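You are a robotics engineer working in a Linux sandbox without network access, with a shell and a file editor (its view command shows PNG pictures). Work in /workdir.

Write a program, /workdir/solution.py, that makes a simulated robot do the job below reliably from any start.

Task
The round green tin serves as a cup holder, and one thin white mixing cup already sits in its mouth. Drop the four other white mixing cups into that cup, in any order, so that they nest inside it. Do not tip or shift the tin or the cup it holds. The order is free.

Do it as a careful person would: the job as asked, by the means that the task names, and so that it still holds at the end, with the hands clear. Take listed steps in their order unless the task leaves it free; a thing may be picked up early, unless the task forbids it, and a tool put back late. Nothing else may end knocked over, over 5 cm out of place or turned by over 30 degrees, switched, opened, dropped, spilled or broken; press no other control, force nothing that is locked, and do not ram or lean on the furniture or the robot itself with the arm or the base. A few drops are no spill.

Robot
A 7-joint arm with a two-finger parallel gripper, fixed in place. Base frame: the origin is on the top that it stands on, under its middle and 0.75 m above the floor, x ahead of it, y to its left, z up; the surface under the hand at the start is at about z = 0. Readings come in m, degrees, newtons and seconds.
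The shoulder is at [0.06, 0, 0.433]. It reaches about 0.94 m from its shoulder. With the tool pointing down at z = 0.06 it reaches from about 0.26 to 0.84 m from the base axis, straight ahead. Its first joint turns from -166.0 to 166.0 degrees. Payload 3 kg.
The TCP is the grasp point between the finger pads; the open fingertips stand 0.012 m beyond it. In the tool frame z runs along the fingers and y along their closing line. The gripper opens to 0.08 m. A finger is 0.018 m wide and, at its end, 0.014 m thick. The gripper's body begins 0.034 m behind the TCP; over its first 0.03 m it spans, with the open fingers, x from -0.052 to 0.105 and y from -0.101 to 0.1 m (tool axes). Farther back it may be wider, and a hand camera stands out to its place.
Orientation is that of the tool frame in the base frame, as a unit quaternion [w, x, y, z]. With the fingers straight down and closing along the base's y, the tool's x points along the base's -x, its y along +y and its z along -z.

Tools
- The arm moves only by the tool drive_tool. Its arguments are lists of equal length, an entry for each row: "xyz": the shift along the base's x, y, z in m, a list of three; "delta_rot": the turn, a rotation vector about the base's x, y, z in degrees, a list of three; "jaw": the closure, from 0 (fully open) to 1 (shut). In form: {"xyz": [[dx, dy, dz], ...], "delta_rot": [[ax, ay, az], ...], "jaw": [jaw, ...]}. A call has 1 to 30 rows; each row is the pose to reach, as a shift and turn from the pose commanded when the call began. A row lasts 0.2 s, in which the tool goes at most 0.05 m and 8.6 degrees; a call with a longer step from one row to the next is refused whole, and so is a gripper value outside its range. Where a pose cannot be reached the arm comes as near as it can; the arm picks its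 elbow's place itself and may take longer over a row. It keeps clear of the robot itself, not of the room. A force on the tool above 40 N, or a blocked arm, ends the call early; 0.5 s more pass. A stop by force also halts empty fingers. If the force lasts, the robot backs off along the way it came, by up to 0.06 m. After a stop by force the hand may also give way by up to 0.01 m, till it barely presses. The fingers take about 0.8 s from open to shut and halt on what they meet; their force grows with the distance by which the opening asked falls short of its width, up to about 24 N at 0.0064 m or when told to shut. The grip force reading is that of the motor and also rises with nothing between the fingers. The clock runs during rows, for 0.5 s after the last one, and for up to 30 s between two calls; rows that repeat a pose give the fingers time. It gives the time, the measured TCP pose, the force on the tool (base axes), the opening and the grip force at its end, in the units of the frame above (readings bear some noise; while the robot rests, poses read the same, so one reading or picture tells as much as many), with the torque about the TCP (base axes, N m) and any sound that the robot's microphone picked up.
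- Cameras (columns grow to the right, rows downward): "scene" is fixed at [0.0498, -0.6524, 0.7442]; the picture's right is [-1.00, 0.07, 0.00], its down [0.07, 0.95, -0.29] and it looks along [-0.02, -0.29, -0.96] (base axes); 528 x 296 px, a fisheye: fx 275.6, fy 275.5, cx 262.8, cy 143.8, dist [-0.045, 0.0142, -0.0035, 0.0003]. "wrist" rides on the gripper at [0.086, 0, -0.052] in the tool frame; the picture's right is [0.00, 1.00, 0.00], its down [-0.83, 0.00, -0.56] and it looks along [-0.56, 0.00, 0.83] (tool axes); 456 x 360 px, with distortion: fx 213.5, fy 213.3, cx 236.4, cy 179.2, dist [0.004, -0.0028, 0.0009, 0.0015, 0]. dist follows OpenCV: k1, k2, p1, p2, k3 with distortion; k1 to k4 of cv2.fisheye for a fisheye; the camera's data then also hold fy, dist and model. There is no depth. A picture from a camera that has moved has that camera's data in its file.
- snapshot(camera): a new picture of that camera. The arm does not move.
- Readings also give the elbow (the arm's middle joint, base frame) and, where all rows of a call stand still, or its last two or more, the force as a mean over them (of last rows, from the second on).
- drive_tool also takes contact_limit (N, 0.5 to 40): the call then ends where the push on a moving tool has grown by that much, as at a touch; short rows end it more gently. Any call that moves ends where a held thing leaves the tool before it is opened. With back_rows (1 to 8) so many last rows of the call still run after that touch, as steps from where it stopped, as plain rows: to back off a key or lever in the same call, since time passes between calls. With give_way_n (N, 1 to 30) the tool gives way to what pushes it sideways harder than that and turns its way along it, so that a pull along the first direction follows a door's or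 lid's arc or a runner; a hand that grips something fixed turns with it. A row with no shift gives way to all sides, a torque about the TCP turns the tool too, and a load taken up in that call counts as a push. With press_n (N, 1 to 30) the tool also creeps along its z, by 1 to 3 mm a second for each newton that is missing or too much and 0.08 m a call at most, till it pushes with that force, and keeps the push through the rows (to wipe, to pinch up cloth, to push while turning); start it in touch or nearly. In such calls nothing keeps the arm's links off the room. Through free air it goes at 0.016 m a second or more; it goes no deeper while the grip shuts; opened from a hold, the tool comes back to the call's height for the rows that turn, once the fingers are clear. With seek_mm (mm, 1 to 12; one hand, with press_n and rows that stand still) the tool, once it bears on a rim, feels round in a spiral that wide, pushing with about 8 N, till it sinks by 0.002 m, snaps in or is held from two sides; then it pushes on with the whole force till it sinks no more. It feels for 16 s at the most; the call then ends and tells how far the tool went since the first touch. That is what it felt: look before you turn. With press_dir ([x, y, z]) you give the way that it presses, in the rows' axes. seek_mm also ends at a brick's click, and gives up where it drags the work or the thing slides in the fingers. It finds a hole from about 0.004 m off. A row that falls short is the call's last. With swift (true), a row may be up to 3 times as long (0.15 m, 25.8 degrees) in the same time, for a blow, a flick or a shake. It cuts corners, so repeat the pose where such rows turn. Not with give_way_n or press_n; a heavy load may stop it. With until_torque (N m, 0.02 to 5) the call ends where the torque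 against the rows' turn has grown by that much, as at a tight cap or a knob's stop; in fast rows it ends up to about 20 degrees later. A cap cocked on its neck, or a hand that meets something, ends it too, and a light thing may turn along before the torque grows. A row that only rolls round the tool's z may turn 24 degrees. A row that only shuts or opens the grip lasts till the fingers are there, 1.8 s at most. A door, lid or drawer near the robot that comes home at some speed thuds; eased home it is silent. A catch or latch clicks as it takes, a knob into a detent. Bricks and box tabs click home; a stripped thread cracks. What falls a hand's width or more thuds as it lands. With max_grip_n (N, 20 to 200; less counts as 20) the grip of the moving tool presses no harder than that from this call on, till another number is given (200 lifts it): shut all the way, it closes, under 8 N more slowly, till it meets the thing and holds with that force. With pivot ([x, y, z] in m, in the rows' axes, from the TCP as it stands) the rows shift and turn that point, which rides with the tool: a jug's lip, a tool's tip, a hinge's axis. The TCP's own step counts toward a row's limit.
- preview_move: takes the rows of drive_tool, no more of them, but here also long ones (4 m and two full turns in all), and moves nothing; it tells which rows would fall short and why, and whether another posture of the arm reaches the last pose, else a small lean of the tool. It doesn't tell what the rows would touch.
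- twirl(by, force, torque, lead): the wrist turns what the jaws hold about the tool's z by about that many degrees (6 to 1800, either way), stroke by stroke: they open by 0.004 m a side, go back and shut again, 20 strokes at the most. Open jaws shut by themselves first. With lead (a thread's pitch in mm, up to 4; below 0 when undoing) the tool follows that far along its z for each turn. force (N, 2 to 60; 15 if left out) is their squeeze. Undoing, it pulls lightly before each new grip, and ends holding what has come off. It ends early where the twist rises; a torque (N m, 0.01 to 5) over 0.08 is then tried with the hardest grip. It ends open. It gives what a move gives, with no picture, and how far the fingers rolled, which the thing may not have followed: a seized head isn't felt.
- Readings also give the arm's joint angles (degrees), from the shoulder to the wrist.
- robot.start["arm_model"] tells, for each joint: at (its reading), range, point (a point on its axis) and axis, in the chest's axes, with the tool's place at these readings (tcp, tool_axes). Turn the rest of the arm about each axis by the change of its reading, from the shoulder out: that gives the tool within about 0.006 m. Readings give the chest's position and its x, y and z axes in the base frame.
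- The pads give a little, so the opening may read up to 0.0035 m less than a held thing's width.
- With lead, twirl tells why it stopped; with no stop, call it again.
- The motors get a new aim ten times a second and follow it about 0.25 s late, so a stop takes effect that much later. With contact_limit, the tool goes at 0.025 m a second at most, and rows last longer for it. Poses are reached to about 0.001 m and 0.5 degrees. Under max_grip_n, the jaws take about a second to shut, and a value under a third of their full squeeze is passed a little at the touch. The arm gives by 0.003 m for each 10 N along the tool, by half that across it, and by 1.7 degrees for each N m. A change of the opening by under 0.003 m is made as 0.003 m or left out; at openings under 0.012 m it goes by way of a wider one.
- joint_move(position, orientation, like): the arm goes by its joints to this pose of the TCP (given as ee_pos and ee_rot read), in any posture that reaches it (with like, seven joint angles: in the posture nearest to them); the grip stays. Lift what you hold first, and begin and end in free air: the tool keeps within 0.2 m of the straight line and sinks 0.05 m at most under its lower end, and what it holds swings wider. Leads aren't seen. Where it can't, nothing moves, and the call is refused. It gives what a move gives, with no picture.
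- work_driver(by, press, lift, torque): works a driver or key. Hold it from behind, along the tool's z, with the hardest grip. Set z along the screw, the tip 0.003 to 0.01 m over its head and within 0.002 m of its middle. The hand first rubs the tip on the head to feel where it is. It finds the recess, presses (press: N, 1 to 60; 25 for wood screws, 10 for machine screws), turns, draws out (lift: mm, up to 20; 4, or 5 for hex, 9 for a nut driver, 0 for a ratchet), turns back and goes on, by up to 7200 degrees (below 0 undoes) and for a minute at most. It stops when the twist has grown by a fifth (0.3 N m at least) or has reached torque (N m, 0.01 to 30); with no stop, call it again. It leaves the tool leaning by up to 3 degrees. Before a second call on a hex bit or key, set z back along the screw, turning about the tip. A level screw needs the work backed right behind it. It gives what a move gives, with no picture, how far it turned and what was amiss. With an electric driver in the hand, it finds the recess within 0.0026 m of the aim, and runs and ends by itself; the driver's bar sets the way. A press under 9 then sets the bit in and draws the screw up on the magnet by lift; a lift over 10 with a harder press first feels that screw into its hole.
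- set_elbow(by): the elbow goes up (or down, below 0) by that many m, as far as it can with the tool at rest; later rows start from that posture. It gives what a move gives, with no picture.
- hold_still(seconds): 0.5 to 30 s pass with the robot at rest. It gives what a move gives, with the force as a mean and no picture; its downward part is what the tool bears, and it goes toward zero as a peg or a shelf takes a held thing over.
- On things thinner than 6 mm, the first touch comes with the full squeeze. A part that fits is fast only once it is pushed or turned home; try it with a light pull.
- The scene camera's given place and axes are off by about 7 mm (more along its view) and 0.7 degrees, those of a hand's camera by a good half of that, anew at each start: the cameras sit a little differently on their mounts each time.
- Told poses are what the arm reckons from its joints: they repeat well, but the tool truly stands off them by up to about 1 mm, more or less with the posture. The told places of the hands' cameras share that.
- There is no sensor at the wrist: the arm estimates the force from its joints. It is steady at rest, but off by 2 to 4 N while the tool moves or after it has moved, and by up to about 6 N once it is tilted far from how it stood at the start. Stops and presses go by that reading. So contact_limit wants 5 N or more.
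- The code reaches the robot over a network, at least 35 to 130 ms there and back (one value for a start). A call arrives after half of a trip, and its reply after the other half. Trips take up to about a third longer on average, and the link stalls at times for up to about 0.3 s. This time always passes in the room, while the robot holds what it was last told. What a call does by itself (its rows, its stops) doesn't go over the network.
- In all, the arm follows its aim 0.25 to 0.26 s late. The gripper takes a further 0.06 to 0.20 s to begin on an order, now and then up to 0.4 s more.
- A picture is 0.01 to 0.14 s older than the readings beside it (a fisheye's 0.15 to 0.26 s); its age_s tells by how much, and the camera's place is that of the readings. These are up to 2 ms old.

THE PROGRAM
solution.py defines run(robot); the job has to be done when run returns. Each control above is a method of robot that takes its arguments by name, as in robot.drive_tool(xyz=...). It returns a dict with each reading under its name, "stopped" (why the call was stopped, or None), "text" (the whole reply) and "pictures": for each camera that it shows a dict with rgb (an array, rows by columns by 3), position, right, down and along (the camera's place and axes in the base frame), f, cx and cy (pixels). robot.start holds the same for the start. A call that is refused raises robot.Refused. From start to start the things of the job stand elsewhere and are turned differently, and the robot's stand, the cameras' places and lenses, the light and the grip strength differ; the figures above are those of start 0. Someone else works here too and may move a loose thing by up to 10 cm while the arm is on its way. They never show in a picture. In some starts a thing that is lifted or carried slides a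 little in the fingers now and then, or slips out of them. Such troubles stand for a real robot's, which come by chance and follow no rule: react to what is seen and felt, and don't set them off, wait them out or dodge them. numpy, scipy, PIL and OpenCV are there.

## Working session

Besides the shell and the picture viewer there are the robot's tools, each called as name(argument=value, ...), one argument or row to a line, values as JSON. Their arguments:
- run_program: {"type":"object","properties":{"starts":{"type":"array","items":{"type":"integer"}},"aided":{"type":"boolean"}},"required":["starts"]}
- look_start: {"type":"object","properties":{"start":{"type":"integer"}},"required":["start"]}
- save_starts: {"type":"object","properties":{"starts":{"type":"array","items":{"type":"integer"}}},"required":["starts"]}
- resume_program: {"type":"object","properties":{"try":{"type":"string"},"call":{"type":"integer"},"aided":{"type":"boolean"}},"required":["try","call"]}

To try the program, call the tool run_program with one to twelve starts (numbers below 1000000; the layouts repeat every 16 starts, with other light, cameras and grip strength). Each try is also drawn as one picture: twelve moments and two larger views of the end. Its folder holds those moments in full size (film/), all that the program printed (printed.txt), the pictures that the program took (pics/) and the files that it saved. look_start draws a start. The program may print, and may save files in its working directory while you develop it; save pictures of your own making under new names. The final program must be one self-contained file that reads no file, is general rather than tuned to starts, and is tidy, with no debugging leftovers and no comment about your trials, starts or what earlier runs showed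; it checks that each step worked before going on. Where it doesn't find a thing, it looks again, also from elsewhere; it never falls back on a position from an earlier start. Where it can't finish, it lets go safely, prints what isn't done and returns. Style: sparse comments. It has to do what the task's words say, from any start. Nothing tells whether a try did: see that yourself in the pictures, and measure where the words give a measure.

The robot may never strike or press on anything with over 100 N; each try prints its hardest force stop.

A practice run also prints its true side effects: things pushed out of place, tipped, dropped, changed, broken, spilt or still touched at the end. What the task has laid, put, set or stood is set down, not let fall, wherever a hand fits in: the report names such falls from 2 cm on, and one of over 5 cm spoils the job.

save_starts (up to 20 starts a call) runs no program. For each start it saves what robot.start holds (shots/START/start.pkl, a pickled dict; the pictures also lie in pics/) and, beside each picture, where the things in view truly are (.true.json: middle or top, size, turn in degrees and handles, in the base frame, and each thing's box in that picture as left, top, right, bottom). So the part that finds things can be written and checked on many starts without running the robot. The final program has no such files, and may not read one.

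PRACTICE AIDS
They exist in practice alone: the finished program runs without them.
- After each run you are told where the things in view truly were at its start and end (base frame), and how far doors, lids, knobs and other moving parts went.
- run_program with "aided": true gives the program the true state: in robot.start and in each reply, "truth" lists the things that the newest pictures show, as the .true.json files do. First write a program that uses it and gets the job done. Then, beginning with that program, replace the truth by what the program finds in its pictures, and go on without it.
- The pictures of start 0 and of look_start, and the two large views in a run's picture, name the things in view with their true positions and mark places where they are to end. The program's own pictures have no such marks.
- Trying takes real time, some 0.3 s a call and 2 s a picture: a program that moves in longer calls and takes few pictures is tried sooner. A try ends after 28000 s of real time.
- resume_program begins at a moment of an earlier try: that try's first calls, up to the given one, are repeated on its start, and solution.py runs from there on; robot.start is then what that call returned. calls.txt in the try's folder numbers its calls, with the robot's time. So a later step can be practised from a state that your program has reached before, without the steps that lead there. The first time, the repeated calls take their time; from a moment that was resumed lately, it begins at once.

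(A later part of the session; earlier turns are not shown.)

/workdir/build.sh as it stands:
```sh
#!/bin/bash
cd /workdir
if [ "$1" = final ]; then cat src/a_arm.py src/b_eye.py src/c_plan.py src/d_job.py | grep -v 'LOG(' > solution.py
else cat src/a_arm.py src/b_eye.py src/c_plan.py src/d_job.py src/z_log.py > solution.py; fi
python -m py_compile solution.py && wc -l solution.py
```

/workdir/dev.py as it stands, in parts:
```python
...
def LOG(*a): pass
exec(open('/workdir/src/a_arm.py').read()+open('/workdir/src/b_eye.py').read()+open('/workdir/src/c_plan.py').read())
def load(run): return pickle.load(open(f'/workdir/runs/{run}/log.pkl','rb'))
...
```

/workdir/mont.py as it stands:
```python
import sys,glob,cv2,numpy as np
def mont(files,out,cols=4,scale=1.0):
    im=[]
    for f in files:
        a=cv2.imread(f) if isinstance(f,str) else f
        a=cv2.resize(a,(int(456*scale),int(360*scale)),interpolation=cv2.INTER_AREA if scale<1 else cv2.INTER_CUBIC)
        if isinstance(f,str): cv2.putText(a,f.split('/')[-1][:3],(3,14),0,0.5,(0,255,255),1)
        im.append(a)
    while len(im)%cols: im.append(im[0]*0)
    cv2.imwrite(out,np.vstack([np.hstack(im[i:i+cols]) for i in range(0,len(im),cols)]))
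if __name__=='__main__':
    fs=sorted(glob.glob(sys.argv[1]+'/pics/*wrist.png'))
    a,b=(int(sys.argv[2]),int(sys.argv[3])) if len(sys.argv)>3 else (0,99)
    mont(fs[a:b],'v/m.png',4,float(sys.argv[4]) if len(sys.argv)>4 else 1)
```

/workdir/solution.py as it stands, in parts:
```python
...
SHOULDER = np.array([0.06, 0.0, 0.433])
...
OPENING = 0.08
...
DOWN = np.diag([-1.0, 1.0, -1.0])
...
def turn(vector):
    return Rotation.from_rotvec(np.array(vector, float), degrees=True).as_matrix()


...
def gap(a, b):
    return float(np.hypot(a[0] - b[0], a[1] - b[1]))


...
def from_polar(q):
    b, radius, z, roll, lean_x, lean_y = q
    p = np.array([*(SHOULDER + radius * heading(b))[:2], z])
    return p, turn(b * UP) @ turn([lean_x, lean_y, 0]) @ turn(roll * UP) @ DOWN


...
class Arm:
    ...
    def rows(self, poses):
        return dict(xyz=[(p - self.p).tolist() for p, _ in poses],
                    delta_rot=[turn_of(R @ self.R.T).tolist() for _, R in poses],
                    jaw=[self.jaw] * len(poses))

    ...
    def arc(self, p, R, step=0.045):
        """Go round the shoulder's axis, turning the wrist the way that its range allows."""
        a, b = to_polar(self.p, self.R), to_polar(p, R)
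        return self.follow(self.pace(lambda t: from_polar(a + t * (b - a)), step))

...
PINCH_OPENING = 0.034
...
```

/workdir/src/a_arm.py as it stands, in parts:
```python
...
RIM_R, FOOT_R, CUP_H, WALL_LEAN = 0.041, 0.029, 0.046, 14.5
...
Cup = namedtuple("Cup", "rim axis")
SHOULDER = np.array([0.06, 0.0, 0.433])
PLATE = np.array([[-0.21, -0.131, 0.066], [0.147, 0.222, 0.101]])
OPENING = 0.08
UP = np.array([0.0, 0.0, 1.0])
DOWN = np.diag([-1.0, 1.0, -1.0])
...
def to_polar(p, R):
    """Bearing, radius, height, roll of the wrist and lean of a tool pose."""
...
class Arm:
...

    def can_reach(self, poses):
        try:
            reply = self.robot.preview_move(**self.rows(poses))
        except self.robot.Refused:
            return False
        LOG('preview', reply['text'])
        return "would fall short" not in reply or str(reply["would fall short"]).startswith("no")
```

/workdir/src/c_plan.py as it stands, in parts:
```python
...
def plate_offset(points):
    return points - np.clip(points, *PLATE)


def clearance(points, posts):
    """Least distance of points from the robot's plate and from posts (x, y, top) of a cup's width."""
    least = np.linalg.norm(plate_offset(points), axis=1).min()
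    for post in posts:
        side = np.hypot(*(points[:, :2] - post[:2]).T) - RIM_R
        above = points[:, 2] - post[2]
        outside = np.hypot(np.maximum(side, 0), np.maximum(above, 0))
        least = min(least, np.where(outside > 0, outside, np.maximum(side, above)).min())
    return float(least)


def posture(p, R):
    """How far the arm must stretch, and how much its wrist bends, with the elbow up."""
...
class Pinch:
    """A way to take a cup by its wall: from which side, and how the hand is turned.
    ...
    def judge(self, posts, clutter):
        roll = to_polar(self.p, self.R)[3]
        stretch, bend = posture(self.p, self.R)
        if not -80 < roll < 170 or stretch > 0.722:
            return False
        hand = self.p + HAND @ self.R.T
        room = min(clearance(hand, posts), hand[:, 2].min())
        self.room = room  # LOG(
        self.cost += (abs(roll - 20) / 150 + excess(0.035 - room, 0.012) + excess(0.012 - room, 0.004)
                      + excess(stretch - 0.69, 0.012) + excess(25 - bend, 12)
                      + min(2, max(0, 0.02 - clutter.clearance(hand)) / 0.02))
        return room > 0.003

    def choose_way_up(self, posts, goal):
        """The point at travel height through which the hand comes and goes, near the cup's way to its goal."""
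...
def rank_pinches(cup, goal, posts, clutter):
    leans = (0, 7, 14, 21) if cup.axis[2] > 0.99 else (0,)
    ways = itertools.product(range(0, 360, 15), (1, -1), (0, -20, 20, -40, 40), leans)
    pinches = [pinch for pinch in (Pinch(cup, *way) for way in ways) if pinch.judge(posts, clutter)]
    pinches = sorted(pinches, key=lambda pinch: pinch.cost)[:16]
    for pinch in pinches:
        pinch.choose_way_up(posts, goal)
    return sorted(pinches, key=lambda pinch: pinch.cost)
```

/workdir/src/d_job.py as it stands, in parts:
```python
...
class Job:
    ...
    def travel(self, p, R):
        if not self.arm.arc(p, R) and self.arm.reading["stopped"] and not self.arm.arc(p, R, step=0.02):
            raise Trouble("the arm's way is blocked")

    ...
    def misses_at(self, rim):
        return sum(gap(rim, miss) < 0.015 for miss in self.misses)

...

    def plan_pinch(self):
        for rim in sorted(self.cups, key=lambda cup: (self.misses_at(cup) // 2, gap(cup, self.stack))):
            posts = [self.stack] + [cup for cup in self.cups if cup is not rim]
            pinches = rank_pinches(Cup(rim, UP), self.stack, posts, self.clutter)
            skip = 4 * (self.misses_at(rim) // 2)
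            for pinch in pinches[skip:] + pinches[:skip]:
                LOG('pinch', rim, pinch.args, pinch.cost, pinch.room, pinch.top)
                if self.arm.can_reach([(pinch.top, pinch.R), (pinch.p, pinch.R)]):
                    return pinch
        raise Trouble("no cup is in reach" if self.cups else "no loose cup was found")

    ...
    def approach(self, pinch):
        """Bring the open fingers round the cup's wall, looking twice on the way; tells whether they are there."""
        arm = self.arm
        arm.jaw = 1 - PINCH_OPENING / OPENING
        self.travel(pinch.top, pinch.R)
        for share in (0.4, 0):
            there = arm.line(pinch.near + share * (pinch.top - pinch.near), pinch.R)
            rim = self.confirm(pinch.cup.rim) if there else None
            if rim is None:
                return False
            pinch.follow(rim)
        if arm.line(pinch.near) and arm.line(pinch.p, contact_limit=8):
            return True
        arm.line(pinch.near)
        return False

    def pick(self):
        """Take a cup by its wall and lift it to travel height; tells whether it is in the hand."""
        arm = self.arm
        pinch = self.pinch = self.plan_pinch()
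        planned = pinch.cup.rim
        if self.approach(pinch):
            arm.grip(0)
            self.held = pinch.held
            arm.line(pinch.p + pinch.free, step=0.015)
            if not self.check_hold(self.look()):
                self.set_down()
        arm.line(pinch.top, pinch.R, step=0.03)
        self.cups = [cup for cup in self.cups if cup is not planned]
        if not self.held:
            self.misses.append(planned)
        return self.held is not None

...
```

run_program(
  starts=[29,33,39,32],
  aided=true,
)

```text
start 29: the program crashed; ended at 39 s after 30 calls; force stops 0; side effects: none; picture: runs/020_start29/film.png
truly, at the start (base frame, m): mixing cup middle [0.328, -0.419, 0.023], turned -161.0 degrees; cup top [0.297, -0.269, 0.1], turned -45.0 degrees; mixing cup middle [0.112, -0.201, 0.023], turned 148.0 degrees; mixing cup middle [0.457, -0.377, 0.023], turned -150.0 degrees; mixing cup middle [0.695, -0.532, 0.023], turned 1.0 degrees; mixing cup middle [0.297, -0.269, 0.117], turned -45.0 degrees; tea tin middle [0.297, -0.269, 0.06], turned -45.0 degrees
truly, at the end (base frame, m): mixing cup middle [0.328, -0.419, 0.023], turned -161.0 degrees; cup top [0.297, -0.269, 0.1], turned -45.0 degrees; mixing cup middle [0.112, -0.201, 0.023], turned 148.0 degrees; mixing cup middle [0.457, -0.377, 0.023], turned -150.0 degrees; mixing cup middle [0.695, -0.532, 0.023], turned 1.0 degrees; tweezers leg middle [0.632, -0.373, 0.004], turned to -0.0 degrees (shut 0.0, open 6.0); tweezers middle [0.643, -0.375, 0.005], turned -41.0 degrees; mixing cup middle [0.297, -0.269, 0.117], turned -45.0 degrees; charging tile middle [0.692, -0.348, 0.003], turned -45.0 degrees; charger mode switch middle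 [0.723, -0.31, 0.039], turned to -22.0 degrees (shut -22.0, open 22.0); tea tin middle [0.297, -0.269, 0.06], turned -45.0 degrees; servo tester dial middle [0.796, -0.433, 0.036], turned to 0.0 degrees (shut 0.0, open 140.0); charger start button middle [0.75, -0.33, 0.027], slid to -0.0 (shut 0.0, open 0.002); servo tester switch middle [0.817, -0.466, 0.039], turned to -22.0 degrees (shut -22.0, open 22.0); servo plug middle [0.794, -0.6, 0.005], turned -10.0 degrees; servo tester middle [0.817, -0.435, 0.026], turned -45.0 degrees
truly, parts that move: fume fan switch turns from -22 (shut) to 22 (open) degrees: -22 at the start, -22 to -22 on the way, -22 at the end; fume fan rotor turns from 0 (shut) to 360 (open) degrees: -0 at the start, -0 to -0 on the way, -0 at the end; ultrasonic bath start button slides from 0 (shut) to 2 (open) mm: -0 at the start, -0 to -0 on the way, -0 at the end; tweezers leg turns from 0 (shut) to 6 (open) degrees: -0 at the start, -0 to -0 on the way, -0 at the end; charger mode switch turns from -22 (shut) to 22 (open) degrees: -22 at the start, -22 to -22 on the way, -22 at the end; charger start button slides from 0 (shut) to 2 (open) mm: -0 at the start, -0 to -0 on the way, -0 at the end; servo tester dial turns from 0 (shut) to 140 (open) degrees: 0 at the start, 0 to 0 on the way, 0 at the end; servo tester switch turns from -22 (shut) to 22 (open) degrees: -22 at the start, -22 to -22 on the way, -22 at the end
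Traceback (most recent call last):
  File "solution.py", line 969, in run
    job.work()
    ~~~~~~~~^^
  File "solution.py", line 999, in work
    T=[p for p in rank_pinches(Cup(np.array([*target,CUP_H]),UP),self.stack,posts,self.clutter) if arm.can_reach([(p.top,p.R),(p.p,p.R)])][0]
      ~~~~~~~~~~~~~~~~~~~~~~~~~~~~~~~~~~~~~~~~~~~~~~~~~~~~~~~~~~~~~~~~~~~~~~~~~~~~~~~~~~~~~~~~~~~~~~~~~~~~~~~~~~~~~~~~~~~~~~~~~~~~~~~~~~~~^^^
IndexError: list index out of range

start 33: the program crashed; ended at 38 s after 30 calls; force stops 0; side effects: none; picture: runs/020_start33/film.png
truly, at the start (base frame, m): mixing cup middle [0.578, -0.043, 0.023], turned 114.0 degrees; cup top [0.45, 0.02, 0.1], turned 0.0 degrees; mixing cup middle [0.242, -0.052, 0.023], turned -153.0 degrees; mixing cup middle [0.694, 0.112, 0.023], turned -38.0 degrees; mixing cup middle [0.868, 0.041, 0.023], turned -177.0 degrees; mixing cup middle [0.45, 0.02, 0.117], turned 0.0 degrees; spray can middle [0.52, 0.56, 0.661], turned 0.0 degrees; spray can middle [0.6, 0.56, 0.661], turned 20.0 degrees; fume fan rotor middle [0.37, 0.329, 0.07], turned to -0.0 degrees (shut 0.0, open 360.0); soldering station switch middle [0.548, 0.427, 0.077], turned to -22.0 degrees (shut -22.0, open 22.0); soldering heat dial middle [0.502, 0.434, 0.075], turned to 0.0 degrees (shut 0.0, open 140.0); soldering iron middle [0.615, 0.266, 0.033], turned 0.0 degrees; fume fan middle [0.37, 0.33, 0.065], turned 20.0 degrees; circuit board jig middle [0.5, 0.215, 0.007], turned 0.0 degrees; tea tin middle [0.45, 0.02, 0.06], turned 0.0 degrees; solder reel middle [0.483, 0.31, 0.013], turned 0.0 degrees
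truly, at the end (base frame, m): mixing cup middle [0.578, -0.043, 0.023], turned 114.0 degrees; cup top [0.45, 0.02, 0.1], turned 0.0 degrees; mixing cup middle [0.242, -0.052, 0.023], turned -153.0 degrees; mixing cup middle [0.694, 0.112, 0.023], turned -38.0 degrees; mixing cup middle [0.868, 0.041, 0.023], turned -177.0 degrees; tweezers leg middle [0.761, 0.182, 0.004], turned to -0.0 degrees (shut 0.0, open 6.0); tweezers middle [0.77, 0.189, 0.005], turned 4.0 degrees; mixing cup middle [0.45, 0.02, 0.117], turned 0.0 degrees; charging tile middle [0.785, 0.243, 0.003], turned 0.0 degrees; tea tin middle [0.45, 0.02, 0.06], turned 0.0 degrees; charger mode switch middle [0.78, 0.292, 0.039], turned to -22.0 degrees (shut -22.0, open 22.0); soldering iron middle [0.615, 0.266, 0.033], turned 0.0 degrees; charger start button middle [0.814, 0.297, 0.027], slid to -0.0 (shut 0.0, open 0.002); soldering iron rest middle [0.615, 0.285, 0.021], turned -180.0 degrees; servo tester dial middle [0.919, 0.256, 0.036], turned to 0.0 degrees (shut 0.0, open 140.0); circuit board jig middle [0.5, 0.215, 0.007], turned 0.0 degrees
truly, parts that move: fume fan rotor turns from 0 (shut) to 360 (open) degrees: -0 at the start, -0 to -0 on the way, -0 at the end; soldering station switch turns from -22 (shut) to 22 (open) degrees: -22 at the start, -22 to -22 on the way, -22 at the end; soldering heat dial turns from 0 (shut) to 140 (open) degrees: 0 at the start, 0 to 0 on the way, 0 at the end; fume fan switch turns from -22 (shut) to 22 (open) degrees: -22 at the start, -22 to -22 on the way, -22 at the end; ultrasonic bath start button slides from 0 (shut) to 2 (open) mm: -0 at the start, -0 to -0 on the way, -0 at the end; tweezers leg turns from 0 (shut) to 6 (open) degrees: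 -0 at the start, -0 to -0 on the way, -0 at the end; charger mode switch turns from -22 (shut) to 22 (open) degrees: -22 at the start, -22 to -22 on the way, -22 at the end; charger start button slides from 0 (shut) to 2 (open) mm: -0 at the start, -0 to -0 on the way, -0 at the end
Traceback (most recent call last):
  File "solution.py", line 969, in run
    job.work()
    ~~~~~~~~^^
  File "solution.py", line 999, in work
    T=[p for p in rank_pinches(Cup(np.array([*target,CUP_H]),UP),self.stack,posts,self.clutter) if arm.can_reach([(p.top,p.R),(p.p,p.R)])][0]
      ~~~~~~~~~~~~~~~~~~~~~~~~~~~~~~~~~~~~~~~~~~~~~~~~~~~~~~~~~~~~~~~~~~~~~~~~~~~~~~~~~~~~~~~~~~~~~~~~~~~~~~~~~~~~~~~~~~~~~~~~~~~~~~~~~~~~^^^
IndexError: list index out of range

start 39: the program crashed; ended at 36 s after 20 calls; force stops 0; side effects: none; picture: runs/020_start39/film.png
truly, at the start (base frame, m): mixing cup middle [0.306, 0.029, 0.023], turned 1.0 degrees; cup top [0.45, -0.02, 0.1], turned 180.0 degrees; mixing cup middle [0.813, -0.009, 0.023], turned 53.0 degrees; mixing cup middle [0.348, -0.086, 0.023], turned -177.0 degrees; mixing cup middle [0.192, -0.112, 0.023], turned -172.0 degrees; mixing cup middle [0.45, -0.02, 0.117], turned 180.0 degrees; tea tin middle [0.45, -0.02, 0.06], turned 180.0 degrees
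truly, at the end (base frame, m): mixing cup middle [0.306, 0.029, 0.023], turned 1.0 degrees; cup top [0.45, -0.02, 0.1], turned 180.0 degrees; mixing cup middle [0.813, -0.009, 0.023], turned 53.0 degrees; mixing cup middle [0.348, -0.086, 0.023], turned -177.0 degrees; mixing cup middle [0.192, -0.112, 0.023], turned -172.0 degrees; sponge middle [0.7, -0.185, 0.016]; ultrasonic bath start button middle [0.698, -0.257, 0.047], slid to -0.0 (shut 0.0, open 0.002); mixing cup middle [0.45, -0.02, 0.117], turned 180.0 degrees; ultrasonic bath lid middle [0.76, -0.33, 0.146], turned 180.0 degrees; large gear middle [0.6, -0.2, 0.008], turned 180.0 degrees; tea tin middle [0.45, -0.02, 0.06], turned 180.0 degrees; nail brush middle [0.91, -0.205, 0.017], turned -90.0 degrees; small gear middle [0.54, -0.195, 0.008], turned 180.0 degrees; ultrasonic bath middle [0.76, -0.309, 0.065], turned 180.0 degrees; fume fan switch middle [0.528, -0.325, 0.143], turned to -22.0 degrees (shut -22.0, open 22.0); fume fan middle [0.53, -0.33, 0.065], turned -160.0 degrees
truly, parts that move: fume fan switch turns from -22 (shut) to 22 (open) degrees: -22 at the start, -22 to -22 on the way, -22 at the end; fume fan rotor turns from 0 (shut) to 360 (open) degrees: -0 at the start, -0 to -0 on the way, -0 at the end; ultrasonic bath start button slides from 0 (shut) to 2 (open) mm: -0 at the start, -0 to -0 on the way, -0 at the end; tweezers leg turns from 0 (shut) to 6 (open) degrees: -0 at the start, -0 to -0 on the way, -0 at the end
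Traceback (most recent call last):
  File "solution.py", line 969, in run
    job.work()
    ~~~~~~~~^^
  File "solution.py", line 999, in work
    T=[p for p in rank_pinches(Cup(np.array([*target,CUP_H]),UP),self.stack,posts,self.clutter) if arm.can_reach([(p.top,p.R),(p.p,p.R)])][0]
      ~~~~~~~~~~~~~~~~~~~~~~~~~~~~~~~~~~~~~~~~~~~~~~~~~~~~~~~~~~~~~~~~~~~~~~~~~~~~~~~~~~~~~~~~~~~~~~~~~~~~~~~~~~~~~~~~~~~~~~~~~~~~~~~~~~~~^^^
IndexError: list index out of range

start 32: the program crashed; ended at 26 s after 14 calls; force stops 0; side effects: none; picture: runs/020_start32/film.png
truly, at the start (base frame, m): mixing cup middle [0.125, -0.485, 0.023], turned -83.0 degrees; cup top [0.02, -0.45, 0.1], turned -90.0 degrees; mixing cup middle [0.042, -0.214, 0.023], turned -168.0 degrees; mixing cup middle [0.07, -0.644, 0.023], turned 56.0 degrees; mixing cup middle [0.086, -0.798, 0.023], turned -86.0 degrees; mixing cup middle [0.02, -0.45, 0.117], turned -90.0 degrees; tea tin middle [0.02, -0.45, 0.06], turned -90.0 degrees; fume fan switch middle [0.325, -0.372, 0.143], turned to -22.0 degrees (shut -22.0, open 22.0); circuit board jig middle [0.215, -0.5, 0.007], turned -90.0 degrees; small gear middle [0.195, -0.36, 0.008], turned -90.0 degrees; large gear middle [0.2, -0.3, 0.008], turned -90.0 degrees; fume fan rotor middle [0.329, -0.371, 0.07], turned to -0.0 degrees (shut 0.0, open 360.0); soldering iron middle [0.266, -0.615, 0.033], turned -90.0 degrees
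truly, at the end (base frame, m): mixing cup middle [0.125, -0.485, 0.023], turned -83.0 degrees; cup top [0.02, -0.45, 0.1], turned -90.0 degrees; mixing cup middle [0.042, -0.214, 0.023], turned -168.0 degrees; mixing cup middle [0.07, -0.644, 0.023], turned 56.0 degrees; mixing cup middle [0.086, -0.798, 0.023], turned -86.0 degrees; mixing cup middle [0.02, -0.45, 0.117], turned -90.0 degrees; tea tin middle [0.02, -0.45, 0.06], turned -90.0 degrees; tweezers leg middle [0.182, -0.761, 0.004], turned to -0.0 degrees (shut 0.0, open 6.0); tweezers middle [0.189, -0.77, 0.005], turned -86.0 degrees; circuit board jig middle [0.215, -0.5, 0.007], turned -90.0 degrees; soldering iron middle [0.266, -0.615, 0.033], turned -90.0 degrees; charging tile middle [0.243, -0.785, 0.003], turned -90.0 degrees; soldering iron rest middle [0.285, -0.615, 0.021], turned 90.0 degrees; charger mode switch middle [0.292, -0.78, 0.039], turned to -22.0 degrees (shut -22.0, open 22.0); charger start button middle [0.297, -0.814, 0.027], slid to -0.0 (shut 0.0, open 0.002); battery charger middle [0.33, -0.77, 0.013], turned -90.0 degrees
truly, parts that move: fume fan switch turns from -22 (shut) to 22 (open) degrees: -22 at the start, -22 to -22 on the way, -22 at the end; fume fan rotor turns from 0 (shut) to 360 (open) degrees: -0 at the start, -0 to -0 on the way, -0 at the end; ultrasonic bath start button slides from 0 (shut) to 2 (open) mm: -0 at the start, -0 to -0 on the way, -0 at the end; tweezers leg turns from 0 (shut) to 6 (open) degrees: -0 at the start, -0 to -0 on the way, -0 at the end; charger mode switch turns from -22 (shut) to 22 (open) degrees: -22 at the start, -22 to -22 on the way, -22 at the end; charger start button slides from 0 (shut) to 2 (open) mm: -0 at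 the start, -0 to -0 on the way, -0 at the end
Traceback (most recent call last):
  File "solution.py", line 969, in run
    job.work()
    ~~~~~~~~^^
  File "solution.py", line 997, in work
    target={-5:(0.114,-0.136),0:(0.155,-0.03),-1:(0.165,-0.09),-10:(0.04,-0.145),5:(0.175,0.2)}[b]
           ~~~~~~~~~~~~~~~~~~~~~~~~~~~~~~~~~~~~~~~~~~~~~~~~~~~~~~~~~~~~~~~~~~~~~~~~~~~~~~~~~~~~^^^
KeyError: -9
```

```bash
cd /workdir && for s in 29 33 39; do echo $s; grep '^preview' runs/020_start$s/log.txt | cut -c1-330 | head -5; done; python - <<'EOF'
from dev import *
class NC:
    def clearance(s,p): return 1
for t,st in(((0.114,-0.136),(0.297,-0.269)),((0.155,-0.03),(.45,.02))):
    st=np.array([*st,.14])
    for p in rank_pinches(Cup(np.array([*t,CUP_H]),UP),st,[st],NC())[:6]: print(p.args,round(p.cost,1),round(p.room,4),p.p.round(3),to_polar(p.p,p.R).round(2),np.round(posture(p.p,p.R),2),p.top.round(2),np.round(posture(p.top,p.R),2))
st=pickle.load(open('shots/0/start.pkl','rb')); print(st['arm_model'])
EOF
```

```text
29
preview would fall short: row 2 (row 2: the arm would meet the robot's body; short by 0.038 m and 0.0 degrees; no clear posture reaches the last pose from here; it does with the tool turned by [30.0, 0.0, 0.0] degrees about the base axes)
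preview would fall short: row 2 (row 2: the arm would meet the robot's body; short by 0.029 m and 0.0 degrees; no clear posture reaches the last pose from here; it does with the tool turned by [15.0, 0.0, 0.0] degrees about the base axes)
preview would fall short: row 2 (row 2: the arm would meet the robot's body; short by 0.035 m and 0.0 degrees; no clear posture reaches the last pose from here; it does with the tool turned by [25.0, 11.0, 12.0] degrees about the base axes)
preview would fall short: row 2 (row 2: the arm would meet the robot's body; short by 0.035 m and 0.0 degrees; no clear posture reaches the last pose from here; it does with the tool turned by [16.0, 22.0, 12.0] degrees about the base axes)
preview would fall short: row 2 (row 2: the arm would meet the robot's body; short by 0.037 m and 0.0 degrees; no clear posture reaches the last pose from here; it does with the tool turned by [28.0, -3.0, -9.0] degrees about the base axes)
33
preview would fall short: row 2 (row 2: the arm would meet the robot's body; short by 0.058 m and 0.0 degrees; no clear posture reaches the last pose from here; it does with the tool turned by [0.0, 15.0, 0.0] degrees about the base axes)
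preview would fall short: row 2 (row 2: the arm would meet the robot's body; short by 0.054 m and 0.0 degrees; no clear posture reaches the last pose from here; it does with the tool turned by [0.0, 15.0, 0.0] degrees about the base axes)
preview would fall short: row 2 (row 2: the arm would meet the robot's body; short by 0.069 m and 0.0 degrees; no clear posture reaches the last pose from here; it does with the tool turned by [0.0, 30.0, 0.0] degrees about the base axes)
preview would fall short: row 2 (row 2: the arm would meet the robot's body; short by 0.063 m and 0.0 degrees; no clear posture reaches the last pose from here; it does with the tool turned by [0.0, 30.0, 0.0] degrees about the base axes)
preview would fall short: row 2 (row 2: the arm would meet the robot's body; short by 0.049 m and 0.0 degrees; no clear posture reaches the last pose from here; it does with the tool turned by [4.0, 14.0, 0.0] degrees about the base axes)
39
preview would fall short: row 2 (row 2: the arm would meet the robot's body; short by 0.06 m and 0.0 degrees; no clear posture reaches the last pose from here; it does with the tool turned by [-13.0, 25.0, 10.0] degrees about the base axes)
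preview would fall short: row 2 (row 2: the arm would meet the robot's body; short by 0.022 m and 0.0 degrees; no clear posture reaches the last pose from here; it does with the tool turned by [9.0, 27.0, -8.0] degrees about the base axes)
preview would fall short: row 2 (row 2: the arm would meet the robot's body; short by 0.021 m and 0.0 degrees; no clear posture reaches the last pose from here; it does with the tool turned by [9.0, 28.0, -5.0] degrees about the base axes)
preview would fall short: row 2 (row 2: the arm would meet the robot's body; short by 0.04 m and 0.0 degrees; no clear posture reaches the last pose from here; it does with the tool turned by [2.0, 30.0, -5.0] degrees about the base axes)
preview would fall short: row 2 (row 2: the arm would meet the robot's body; short by 0.059 m and 0.0 degrees; no clear posture reaches the last pose from here; it does with the tool turned by [-10.0, 27.0, 8.0] degrees about the base axes)
(270, -1, 0, 14) 7.3 0.0091 [ 0.114 -0.176  0.048] [-7.291e+01  1.800e-01  5.000e-02  7.291e+01  8.380e+00  2.724e+01] [ 0.26 25.63] [ 0.14 -0.23  0.24] [ 0.26 70.59]
(270, -1, 0, 21) 7.5 0.0125 [ 0.114 -0.176  0.048] [-7.291e+01  1.800e-01  5.000e-02  7.291e+01  1.043e+01  3.393e+01] [ 0.28 35.67] [ 0.14 -0.23  0.24] [ 0.29 76.77]
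(255, -1, 0, 21) 8.1 0.0107 [ 0.104 -0.174  0.048] [-7.591e+01  1.800e-01  5.000e-02  6.091e+01  1.726e+01  3.102e+01] [ 0.28 34.73] [ 0.13 -0.22  0.24] [ 0.27 75.28]
(285, -1, 0, 21) 8.3 0.0107 [ 0.124 -0.174  0.048] [-6.976e+01  1.900e-01  5.000e-02  8.476e+01  3.240e+00  3.535e+01] [ 0.29 36.2 ] [ 0.15 -0.22  0.24] [ 0.29 77.6 ]
(255, -1, 20, 14) 9.0 0.0083 [ 0.104 -0.175  0.051] [-7.600e+01  1.800e-01  5.000e-02  6.613e+01 -4.980e+00  3.397e+01] [ 0.28 34.01] [ 0.13 -0.22  0.24] [ 0.28 76.55]
(240, -1, 20, 14) 9.5 0.0076 [ 0.094 -0.171  0.051] [-7.878e+01  1.700e-01  5.000e-02  5.391e+01  2.330e+00  3.425e+01] [ 0.27 33.17] [ 0.12 -0.22  0.24] [ 0.28 76.37]
(0, -1, 0, 21) 6.7 0.015 [ 0.195 -0.03   0.048] [-1.2560e+01  1.4000e-01  5.0000e-02  1.0256e+02 -7.7200e+00  3.4650e+01] [ 0.25 28.96] [ 0.27 -0.02  0.24] [ 0.26 77.42]
(0, 1, 0, 21) 6.7 0.015 [ 0.195 -0.03   0.048] [-1.256e+01  1.400e-01  5.000e-02 -7.744e+01 -7.720e+00  3.465e+01] [ 0.25 28.96] [ 0.27 -0.03  0.24] [ 0.26 77.31]
(0, -1, 0, 14) 6.8 0.0106 [ 0.195 -0.03   0.048] [-1.2560e+01  1.4000e-01  5.0000e-02  1.0256e+02 -6.2000e+00  2.7820e+01] [ 0.23 18.84] [ 0.29 -0.    0.24] [ 0.26 71.46]
(0, 1, 0, 14) 6.9 0.0106 [ 0.195 -0.03   0.048] [-1.256e+01  1.400e-01  5.000e-02 -7.744e+01 -6.200e+00  2.782e+01] [ 0.23 18.84] [ 0.29 -0.    0.24] [ 0.26 71.46]
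(345, -1, 0, 21) 7.2 0.0129 [ 0.193 -0.04   0.048] [-1.681e+01  1.400e-01  5.000e-02  9.181e+01 -1.120e+00  3.548e+01] [ 0.25 29.08] [ 0.27 -0.04  0.24] [ 0.26 77.4 ]
(15, 1, 0, 21) 7.3 0.0129 [ 0.193 -0.02   0.048] [-8.430e+00  1.300e-01  5.000e-02 -6.657e+01 -1.411e+01  3.257e+01] [ 0.25 28.73] [ 0.27 -0.02  0.24] [ 0.26 76.69]
{'at': [-104.83, -11.8, -1.13, 132.66, -0.24, 59.18, -105.82], 'range': [[-164.0, 164.0], [-99.0, 99.0], [-164.0, 164.0], [6.0, 174.0], [-164.0, 164.0], [-33.0, 179.0], [-209.0, 119.0]], 'point': [[0.06, 0.0, 0.0], [0.06, 0.0, 0.0], [0.0765, 0.0625, 0.3094], [0.0543, -0.0152, 0.3262], [-0.0473, -0.3729, 0.2], [-0.0473, -0.3729, 0.2], [-0.0713, -0.4575, 0.093]], 'axis': [[0.0, 0.0, 1.0], [0.9667, -0.256, 0.0], [0.0524, 0.1977, 0.9789], [0.9616, -0.2746, 0.004], [-0.2337, -0.8259, -0.513], [0.9622, -0.2725, 0.0004], [0.0006, 0.0008, -1.0]], 'slides': [False, False, False, False, False, False, False], 'tcp': [-0.0712, -0.4575, -0.007], 'tool_axes': [[-1.0, -0.0001, -0.0006], [-0.0001, 1.0, 0.0008], [0.0006, 0.0008, -1.0]]}
```

```bash
cd /workdir && python - <<'EOF'
from dev import *
import re,ast
for f in sorted(glob.glob('runs/0*/log.txt')):
    prev=None
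    for l in open(f):
        if l.startswith('PIC') and '[(' in l:
            try: c=[np.array(x[0]) for x in ast.literal_eval(l[l.index('[('):]) if x[0][2]<.025]
            except Exception: continue
            tag=l.split()[2]
            if prev and tag in('confirm','near') and prev[0] in('confirm','hover'):
                a=[x for x in prev[1] if all(gap(x,y)>.01 for y in c)]; b=[x for x in c if all(gap(x,y)>.01 for y in prev[1])]
                for x in a:
                    for y in b:
                        if gap(x,y)<.11: print(f[5:17],x[:2],y[:2],'d',round(gap(x,y),3),'r',round(gap(x,SHOULDER),2),round(gap(y,SHOULDER),2))
            prev=(tag,c)
EOF
cat > src/e7.py <<'EOF'

import re
def run(robot):
    arm=Arm(robot); arm.jaw=1-PINCH_OPENING/OPENING; arm.arc(*from_polar([0,0.36,0.28,0,0,15]))
    out=open('out.txt','w')
    for y in (-0.03,-0.12):
      for z in (0.048,0.025):
        for roll in (0,45,90,135,180):
            row=[]
            for lean in (0,15,28,36,45,55,65,75):
                R=turn([0,lean,0])@turn(roll*UP)@DOWN
                poses=[(np.array([0.40,y,0.2]),turn([0,lean/2,0])@turn(roll/2*UP)@DOWN),(np.array([0.38,y,0.15]),R),(np.array([0.38,y,z]),R),(np.array([0.10,y,z]),R)]
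                t=robot.preview_move(**arm.rows(poses))['text']; m=re.search(r'row (\d): (.*?); short by ([\d.]+) m',t)
                row.append('ok' if not m else f"{0.10+float(m[3]):.3f}{'' if 'body' in m[2] else '*'}" if m[1]=='4' else 'row'+m[1])
                builtins.print(t,file=out)
            print(y,z,roll,*row)
EOF
./build.sh && cat src/e7.py >> solution.py
```

```text
005_start12/ [ 0.322 -0.069] [0.341 0.003] d 0.074 r 0.27 0.28
006_start19/ [ 0.319 -0.404] [ 0.372 -0.427] d 0.058 r 0.48 0.53
006_start20/ [ 0.718 -0.041] [0.66 0.  ] d 0.071 r 0.66 0.6
006_start28/ [0.584 0.112] [0.505 0.132] d 0.081 r 0.54 0.46
006_start29/ [ 0.112 -0.201] [ 0.114 -0.136] d 0.065 r 0.21 0.15
013_start23/ [0.306 0.029] [0.232 0.048] d 0.076 r 0.25 0.18
013_start26/ [0.218 0.077] [ 0.207 -0.013] d 0.091 r 0.18 0.15
013_start28/ [ 0.322 -0.069] [ 0.348 -0.01 ] d 0.064 r 0.27 0.29
014_start31/ [0.479 0.4  ] [0.476 0.487] d 0.087 r 0.58 0.64
014_start37/ [0.345 0.11 ] [0.336 0.057] d 0.054 r 0.31 0.28
014_start41/ [ 0.588 -0.039] [ 0.676 -0.021] d 0.09 r 0.53 0.62
014_start42/ [0.218 0.077] [ 0.192 -0.004] d 0.085 r 0.18 0.13
019_start128 [ 0.07  -0.644] [ 0.085 -0.695] d 0.053 r 0.64 0.7
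019_start153 [ 0.588 -0.039] [ 0.654 -0.048] d 0.067 r 0.53 0.6
019_start38/ [ 0.605 -0.043] [0.61  0.008] d 0.051 r 0.55 0.55
990 solution.py
```

run_program(
  starts=[34],
  aided=true,
)

```text
start 34: the program ran to its end; ended at 21 s after 161 calls; force stops 0; side effects: none; picture: runs/021_start34/film.png
truly, at the start (base frame, m): mixing cup middle [0.594, -0.063, 0.023], turned -114.0 degrees; cup top [0.45, 0.02, 0.1], turned 0.0 degrees; mixing cup middle [0.261, -0.06, 0.023], turned 94.0 degrees; mixing cup middle [0.688, 0.113, 0.023], turned -26.0 degrees; mixing cup middle [0.821, 0.049, 0.023], turned -34.0 degrees; mixing cup middle [0.45, 0.02, 0.117], turned 0.0 degrees; tea tin middle [0.45, 0.02, 0.06], turned 0.0 degrees
truly, at the end (base frame, m): mixing cup middle [0.594, -0.063, 0.023], turned -114.0 degrees; cup top [0.45, 0.02, 0.1], turned 0.0 degrees; mixing cup middle [0.261, -0.06, 0.023], turned 94.0 degrees; mixing cup middle [0.688, 0.113, 0.023], turned -26.0 degrees; mixing cup middle [0.821, 0.049, 0.023], turned -34.0 degrees; mixing cup middle [0.45, 0.02, 0.117], turned 0.0 degrees; tea tin middle [0.45, 0.02, 0.06], turned 0.0 degrees; small gear middle [0.36, 0.195, 0.008], turned 0.0 degrees; circuit board jig middle [0.5, 0.215, 0.007], turned 0.0 degrees; large gear middle [0.3, 0.2, 0.008], turned 0.0 degrees; sponge middle [0.2, 0.185, 0.016]; fume fan rotor middle [0.37, 0.329, 0.07], turned to -0.0 degrees (shut 0.0, open 360.0); fume fan middle [0.37, 0.33, 0.065], turned 20.0 degrees; solder reel middle [0.483, 0.31, 0.013], turned 0.0 degrees; soldering iron middle [0.615, 0.266, 0.033], turned 0.0 degrees; soldering iron rest middle [0.615, 0.285, 0.021], turned -180.0 degrees
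truly, parts that move: fume fan rotor turns from 0 (shut) to 360 (open) degrees: -0 at the start, -0 to -0 on the way, -0 at the end
-0.03 0.048 0 0.271* 0.243 0.223 0.206 0.190 0.173 0.154 0.135
-0.03 0.048 45 0.234 0.214 0.201 0.192 0.180 0.170 0.171 0.169
-0.03 0.048 90 0.271* 0.234 0.221 0.211 0.198 0.182 0.173 0.169
-0.03 0.048 135 0.230 0.212 0.177 0.169 0.169 0.170 0.171 0.169
-0.03 0.048 180 0.204 0.185 0.169* 0.160 0.150 0.138 0.132 0.126
-0.03 0.025 0 0.258 0.233 0.218 0.204 0.186 0.167 0.148 0.129
-0.03 0.025 45 0.234 0.215 0.199 0.189 0.176 0.160 0.147 0.135
-0.03 0.025 90 0.253 0.234 0.215 0.201 0.189 0.174 0.157 0.141
-0.03 0.025 135 0.230 0.217 0.199 0.189 0.176 0.160 0.147 0.135
-0.03 0.025 180 0.202 0.188 0.173 0.164 0.154 0.142 0.131 0.129
-0.12 0.048 0 0.247 0.160 0.148 0.145 0.142 0.138 0.131 0.119
-0.12 0.048 45 0.236* 0.211 0.177 0.169 0.169 0.170 0.171 0.167
-0.12 0.048 90 0.250 0.221 0.177 0.173 0.173 0.174 0.173 0.169
-0.12 0.048 135 0.196 0.179 0.160 0.154 0.158 0.158 0.158 0.163
-0.12 0.048 180 0.201 0.193 0.155 0.147 0.142 0.138 0.131 0.119
-0.12 0.025 0 0.258 0.230 0.145 0.139 0.131 0.119 ok ok
-0.12 0.025 45 0.252* 0.215 0.199 0.189 0.176 0.160 0.147 0.135
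-0.12 0.025 90 0.252* 0.234 0.215 0.196 0.177 0.160 0.150 0.141
-0.12 0.025 135 0.196 0.183 0.170 0.161 0.151 0.139 0.129 0.120
-0.12 0.025 180 0.201 0.193 0.173 0.164 0.154 0.141 0.129 0.119
```

```bash
cd /workdir && cat > src/e7.py <<'EOF'

import re
def run(robot):
    arm=Arm(robot); arm.jaw=1-PINCH_OPENING/OPENING; arm.arc(*from_polar([0,0.36,0.28,0,0,15]))
    for z,roll,lean in((0.048,90,36),(0.09,90,36),(0.15,90,45),(0.048,0,45),(0.048,170,36),(0.048,135,36)):
        row=[]
        for b in (-105,-90,-75,-60,-45,-30,-15,0,30,45,60):
            P=lambda r,z,f=1:from_polar([b*f,r,z,roll*f,0,lean*f])
            poses=[P(0.36,0.28,0.5),P(0.36,0.25),P(0.36,z),P(0.05,z)]
            t=robot.preview_move(**arm.rows(poses))['text']; m=re.search(r'row (\d): (.*?); short by ([\d.]+) m',t)
            row.append('ok' if not m else f"{0.05+float(m[3]):.3f}{'' if 'body' in m[2] else '*'}" if m[1]=='4' else 'row'+m[1])
        print(z,roll,lean,*row)
EOF
./build.sh && cat src/e7.py >> solution.py; python mont.py runs/020_start29 0 8 1
```

```text
990 solution.py
```

run_program(
  starts=[34],
  aided=true,
)

```text
start 34: the program ran to its end; ended at 10 s after 67 calls; force stops 0; side effects: none; picture: runs/022_start34/film.png
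truly, at the start (base frame, m): mixing cup middle [0.594, -0.063, 0.023], turned -114.0 degrees; cup top [0.45, 0.02, 0.1], turned 0.0 degrees; mixing cup middle [0.261, -0.06, 0.023], turned 94.0 degrees; mixing cup middle [0.688, 0.113, 0.023], turned -26.0 degrees; mixing cup middle [0.821, 0.049, 0.023], turned -34.0 degrees; mixing cup middle [0.45, 0.02, 0.117], turned 0.0 degrees; tea tin middle [0.45, 0.02, 0.06], turned 0.0 degrees
truly, at the end (base frame, m): mixing cup middle [0.594, -0.063, 0.023], turned -114.0 degrees; cup top [0.45, 0.02, 0.1], turned 0.0 degrees; mixing cup middle [0.261, -0.06, 0.023], turned 94.0 degrees; mixing cup middle [0.688, 0.113, 0.023], turned -26.0 degrees; mixing cup middle [0.821, 0.049, 0.023], turned -34.0 degrees; mixing cup middle [0.45, 0.02, 0.117], turned 0.0 degrees; tea tin middle [0.45, 0.02, 0.06], turned 0.0 degrees; small gear middle [0.36, 0.195, 0.008], turned 0.0 degrees; circuit board jig middle [0.5, 0.215, 0.007], turned 0.0 degrees; large gear middle [0.3, 0.2, 0.008], turned 0.0 degrees; sponge middle [0.2, 0.185, 0.016]; fume fan rotor middle [0.37, 0.329, 0.07], turned to -0.0 degrees (shut 0.0, open 360.0); fume fan middle [0.37, 0.33, 0.065], turned 20.0 degrees; solder reel middle [0.483, 0.31, 0.013], turned 0.0 degrees; soldering iron middle [0.615, 0.266, 0.033], turned 0.0 degrees; soldering iron rest middle [0.615, 0.285, 0.021], turned -180.0 degrees
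truly, parts that move: fume fan rotor turns from 0 (shut) to 360 (open) degrees: -0 at the start, -0 to -0 on the way, -0 at the end
0.048 90 36 0.162 0.155 0.162 0.180 0.157 0.151 0.152 0.155 0.157 0.163 0.219
0.09 90 36 0.172 0.165 0.172 0.190 0.166 0.154 0.157 0.158 0.161 0.166 0.224
0.15 90 45 0.129 0.123 0.123 0.125 0.127 0.129 0.132 0.133 0.136 0.136 0.136
0.048 0 45 0.147 0.126 0.141 0.143 0.147 0.130 0.132 0.133 0.141 0.199 0.224
0.048 170 36 0.163 0.137 0.140 0.155 0.158 0.144 0.119 0.103 row2 row2 row2
0.048 135 36 0.169 0.152 0.152 0.163 0.170 0.157 0.125 0.110 0.125 0.168 row2
```

View /workdir/runs/020_start29/film.png

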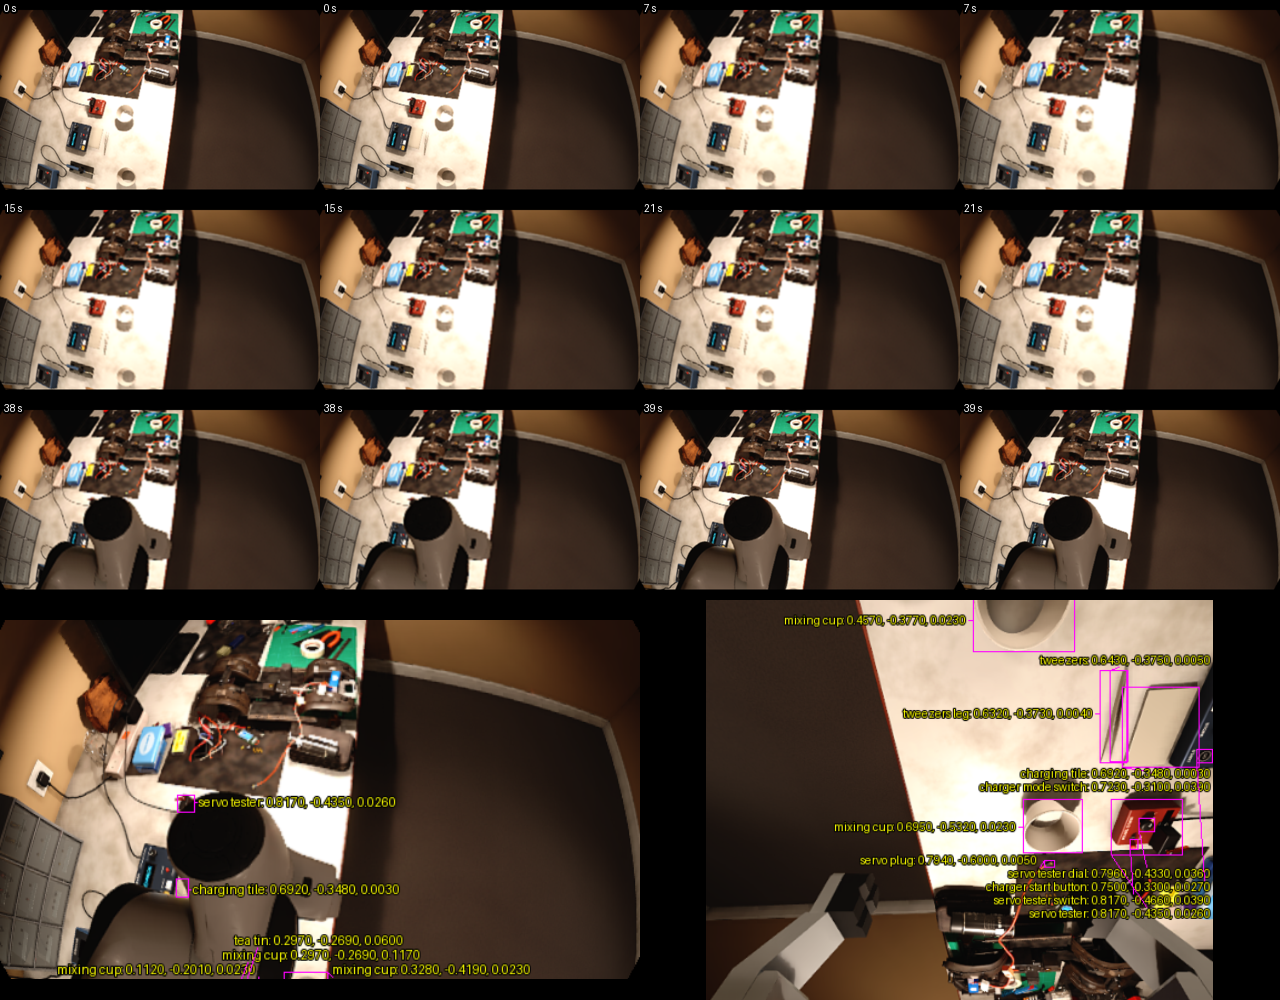

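```bash
cd /workdir && python - <<'EOF'
def sub(f,a,b,n=1):
    s=open(f).read(); assert s.count(a)>=1,(f,a); open(f,'w').write(s.replace(a,b,n))
sub('src/a_arm.py','''PLATE = np.array([[-0.21, -0.131, 0.066], [0.147, 0.222, 0.101]])
''','''PLATE = np.array([[-0.21, -0.131, 0.066], [0.147, 0.222, 0.101]])
BASE_R = 0.088
''')
sub('src/a_arm.py','''    def can_reach(self, poses):
        try:
            reply = self.robot.preview_move(**self.rows(poses))''','''    def can_reach(self, poses):
        halfway = from_polar((to_polar(self.p, self.R) + to_polar(*poses[0])) / 2)
        try:
            reply = self.robot.preview_move(**self.rows([halfway, *poses]))''')
sub('src/c_plan.py','''    """Least distance of points from the robot's plate and from posts (x, y, top) of a cup's width."""
    least = np.linalg.norm(plate_offset(points), axis=1).min()
''','''    """Least distance of points from the robot's base and plate and from posts (x, y, top) of a cup's width."""
    from_base = np.hypot(*(points[points[:, 2] > PLATE[1, 2]] - SHOULDER)[:, :2].T) - BASE_R
    least = from_base.min(initial=np.linalg.norm(plate_offset(points), axis=1).min())
''')
sub('src/c_plan.py','if not -80 < roll < 170 or','if not -80 < roll < 185 or')
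sub('src/c_plan.py','''    pinches = [pinch for pinch in (Pinch(cup, *way) for way in ways) if pinch.judge(posts, clutter)]
    pinches = sorted(pinches, key=lambda pinch: pinch.cost)[:16]
    for pinch in pinches:
        pinch.choose_way_up(posts, goal)
    return sorted(pinches, key=lambda pinch: pinch.cost)
''','''    pinches = [pinch for pinch in (Pinch(cup, *way) for way in ways) if pinch.judge(posts, clutter)]
    pinches.sort(key=lambda pinch: pinch.cost)
    for i in range(0, min(len(pinches), 72), 12):
        batch = pinches[i:i + 12]
        for pinch in batch:
            pinch.choose_way_up(posts, goal)
        yield from sorted(batch, key=lambda pinch: pinch.cost)
''')
sub('src/c_plan.py','(0, -20, 20, -40, 40), leans','(0, -20, 20, -35, 35, -50, 50), leans')
sub('src/d_job.py','''    def plan_pinch(self):
''','''    def plan_pinch(self):
        """The best pinch that the arm can reach; one that has failed twice is passed over."""
''')
sub('src/d_job.py','''            skip = 4 * (self.misses_at(rim) // 2)
            for pinch in pinches[skip:] + pinches[:skip]:
                LOG('pinch', rim, pinch.args, pinch.cost, pinch.room, pinch.top)
                if self.arm.can_reach([(pinch.top, pinch.R), (pinch.p, pinch.R)]):
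                    return pinch
''','''            reachable = (pinch for pinch in pinches if self.arm.can_reach([(pinch.top, pinch.R), (pinch.p, pinch.R)]))
            tried = list(itertools.islice(reachable, 1 + 3 * (self.misses_at(rim) // 2)))
            if tried:
                LOG('pinch', rim, tried[-1].args, tried[-1].cost, tried[-1].room, tried[-1].top)
                return tried[-1]
''')
sub('src/d_job.py','''        arm.jaw = 1 - PINCH_OPENING / OPENING
        self.travel(pinch.top, pinch.R)''','''        self.travel(pinch.top, pinch.R)''')
sub('src/d_job.py','''        pinch = self.pinch = self.plan_pinch()''','''        arm.jaw = 1 - PINCH_OPENING / OPENING
        pinch = self.pinch = self.plan_pinch()''')
EOF
cat > cov.py <<'EOF'
import os; os.environ['OMP_NUM_THREADS']='1'; os.environ['OPENBLAS_NUM_THREADS']='1'
from dev import *
from multiprocessing import Pool
class NC:
    def clearance(s,p): return 1
def f(a):
    t,st=a; st=np.array([*st,.14]); t0=time.time()
    p=next(rank_pinches(Cup(np.array([*t,CUP_H]),UP),st,[st],NC()),None)
    return t,p and (p.args,round(p.cost,1),round(p.room,4),to_polar(p.p,p.R)[3:].round().tolist(),p.top.round(2).tolist()),round(time.time()-t0,1)
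A=[((x,y),(.45,.02)) for y in(-.1,0,.08) for x in(.14,.155,.17,.185)]+[((x,y),(.297,-.269)) for x,y in((.114,-.136),(.114,-.12),(.14,-.12),(.08,-.14))]+[((.05,y),(.02,-.45)) for y in(-.125,-.14,-.155)]+[((x,y),(.304,.332)) for x,y in((.16,.2),(.16,.15),(.14,.22))]
for r in Pool(2).map(f,A): print(*r)
EOF
python cov.py
```

```text
(0.14, -0.1) None 3.0
(0.155, -0.1) ((345, 1, 0, 21), np.float64(7.3), 0.0129, [-65.0, -15.0, 32.0], [0.26, -0.1, 0.24]) 4.8
(0.17, -0.1) ((30, -1, -20, 14), np.float64(5.1), np.float64(0.0204), [144.0, -13.0, 32.0], [0.29, -0.05, 0.24]) 3.7
(0.185, -0.1) ((300, -1, 20, 7), np.float64(3.4), 0.0224, [77.0, -13.0, 26.0], [0.26, -0.14, 0.24]) 4.7
(0.14, 0) None 2.3
(0.155, 0) None 3.1
(0.17, 0) ((285, -1, 50, 0), np.float64(11.7), 0.0075, [40.0, -18.0, 48.0], [0.24, -0.04, 0.24]) 3.8
(0.185, 0) ((300, -1, 35, 0), np.float64(6.1), 0.0133, [48.0, -15.0, 34.0], [0.28, -0.03, 0.24]) 4.2
(0.14, 0.08) None 3.2
(0.155, 0.08) ((330, -1, 20, 14), np.float64(7.8), 0.0095, [40.0, 10.0, 33.0], [0.26, 0.06, 0.24]) 4.3
(0.17, 0.08) ((330, -1, 20, 14), np.float64(5.1), np.float64(0.0171), [43.0, 9.0, 33.0], [0.29, 0.06, 0.24]) 4.6
(0.185, 0.08) ((15, -1, 0, 14), np.float64(3.6), 0.0204, [76.0, 7.0, 28.0], [0.3, 0.09, 0.24]) 3.9
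(0.114, -0.136) ((270, -1, 0, 14), np.float64(7.3), 0.0091, [73.0, 8.0, 27.0], [0.14, -0.23, 0.24]) 5.7
(0.114, -0.12) None 3.2
(0.14, -0.12) ((0, 1, 0, 21), np.float64(13.7), 0.0047, [-45.0, -25.0, 25.0], [0.27, -0.17, 0.24]) 4.7
(0.08, -0.14) ((270, -1, 0, 14), np.float64(6.4), 0.0113, [84.0, 3.0, 28.0], [0.11, -0.22, 0.24]) 3.5
(0.05, -0.125) ((270, -1, 0, 21), np.float64(12.2), 0.0057, [93.0, -2.0, 35.0], [0.05, -0.25, 0.24]) 3.7
(0.05, -0.14) ((270, -1, 0, 14), np.float64(6.1), 0.0113, [93.0, -2.0, 28.0], [0.05, -0.25, 0.24]) 4.9
(0.05, -0.155) ((270, -1, 0, 14), np.float64(4.0), 0.0185, [93.0, -1.0, 28.0], [0.05, -0.25, 0.24]) 4.9
(0.16, 0.2) ((0, -1, 0, 14), np.float64(4.9), 0.0142, [35.0, 23.0, 16.0], [0.25, 0.23, 0.24]) 4.6
(0.16, 0.15) ((0, -1, 0, 14), np.float64(5.1), 0.0142, [43.0, 21.0, 19.0], [0.27, 0.2, 0.24]) 4.5
(0.14, 0.22) ((90, 1, 0, 14), np.float64(9.3), 0.0074, [-73.0, -8.0, 27.0], [0.2, 0.31, 0.24]) 5.5
```

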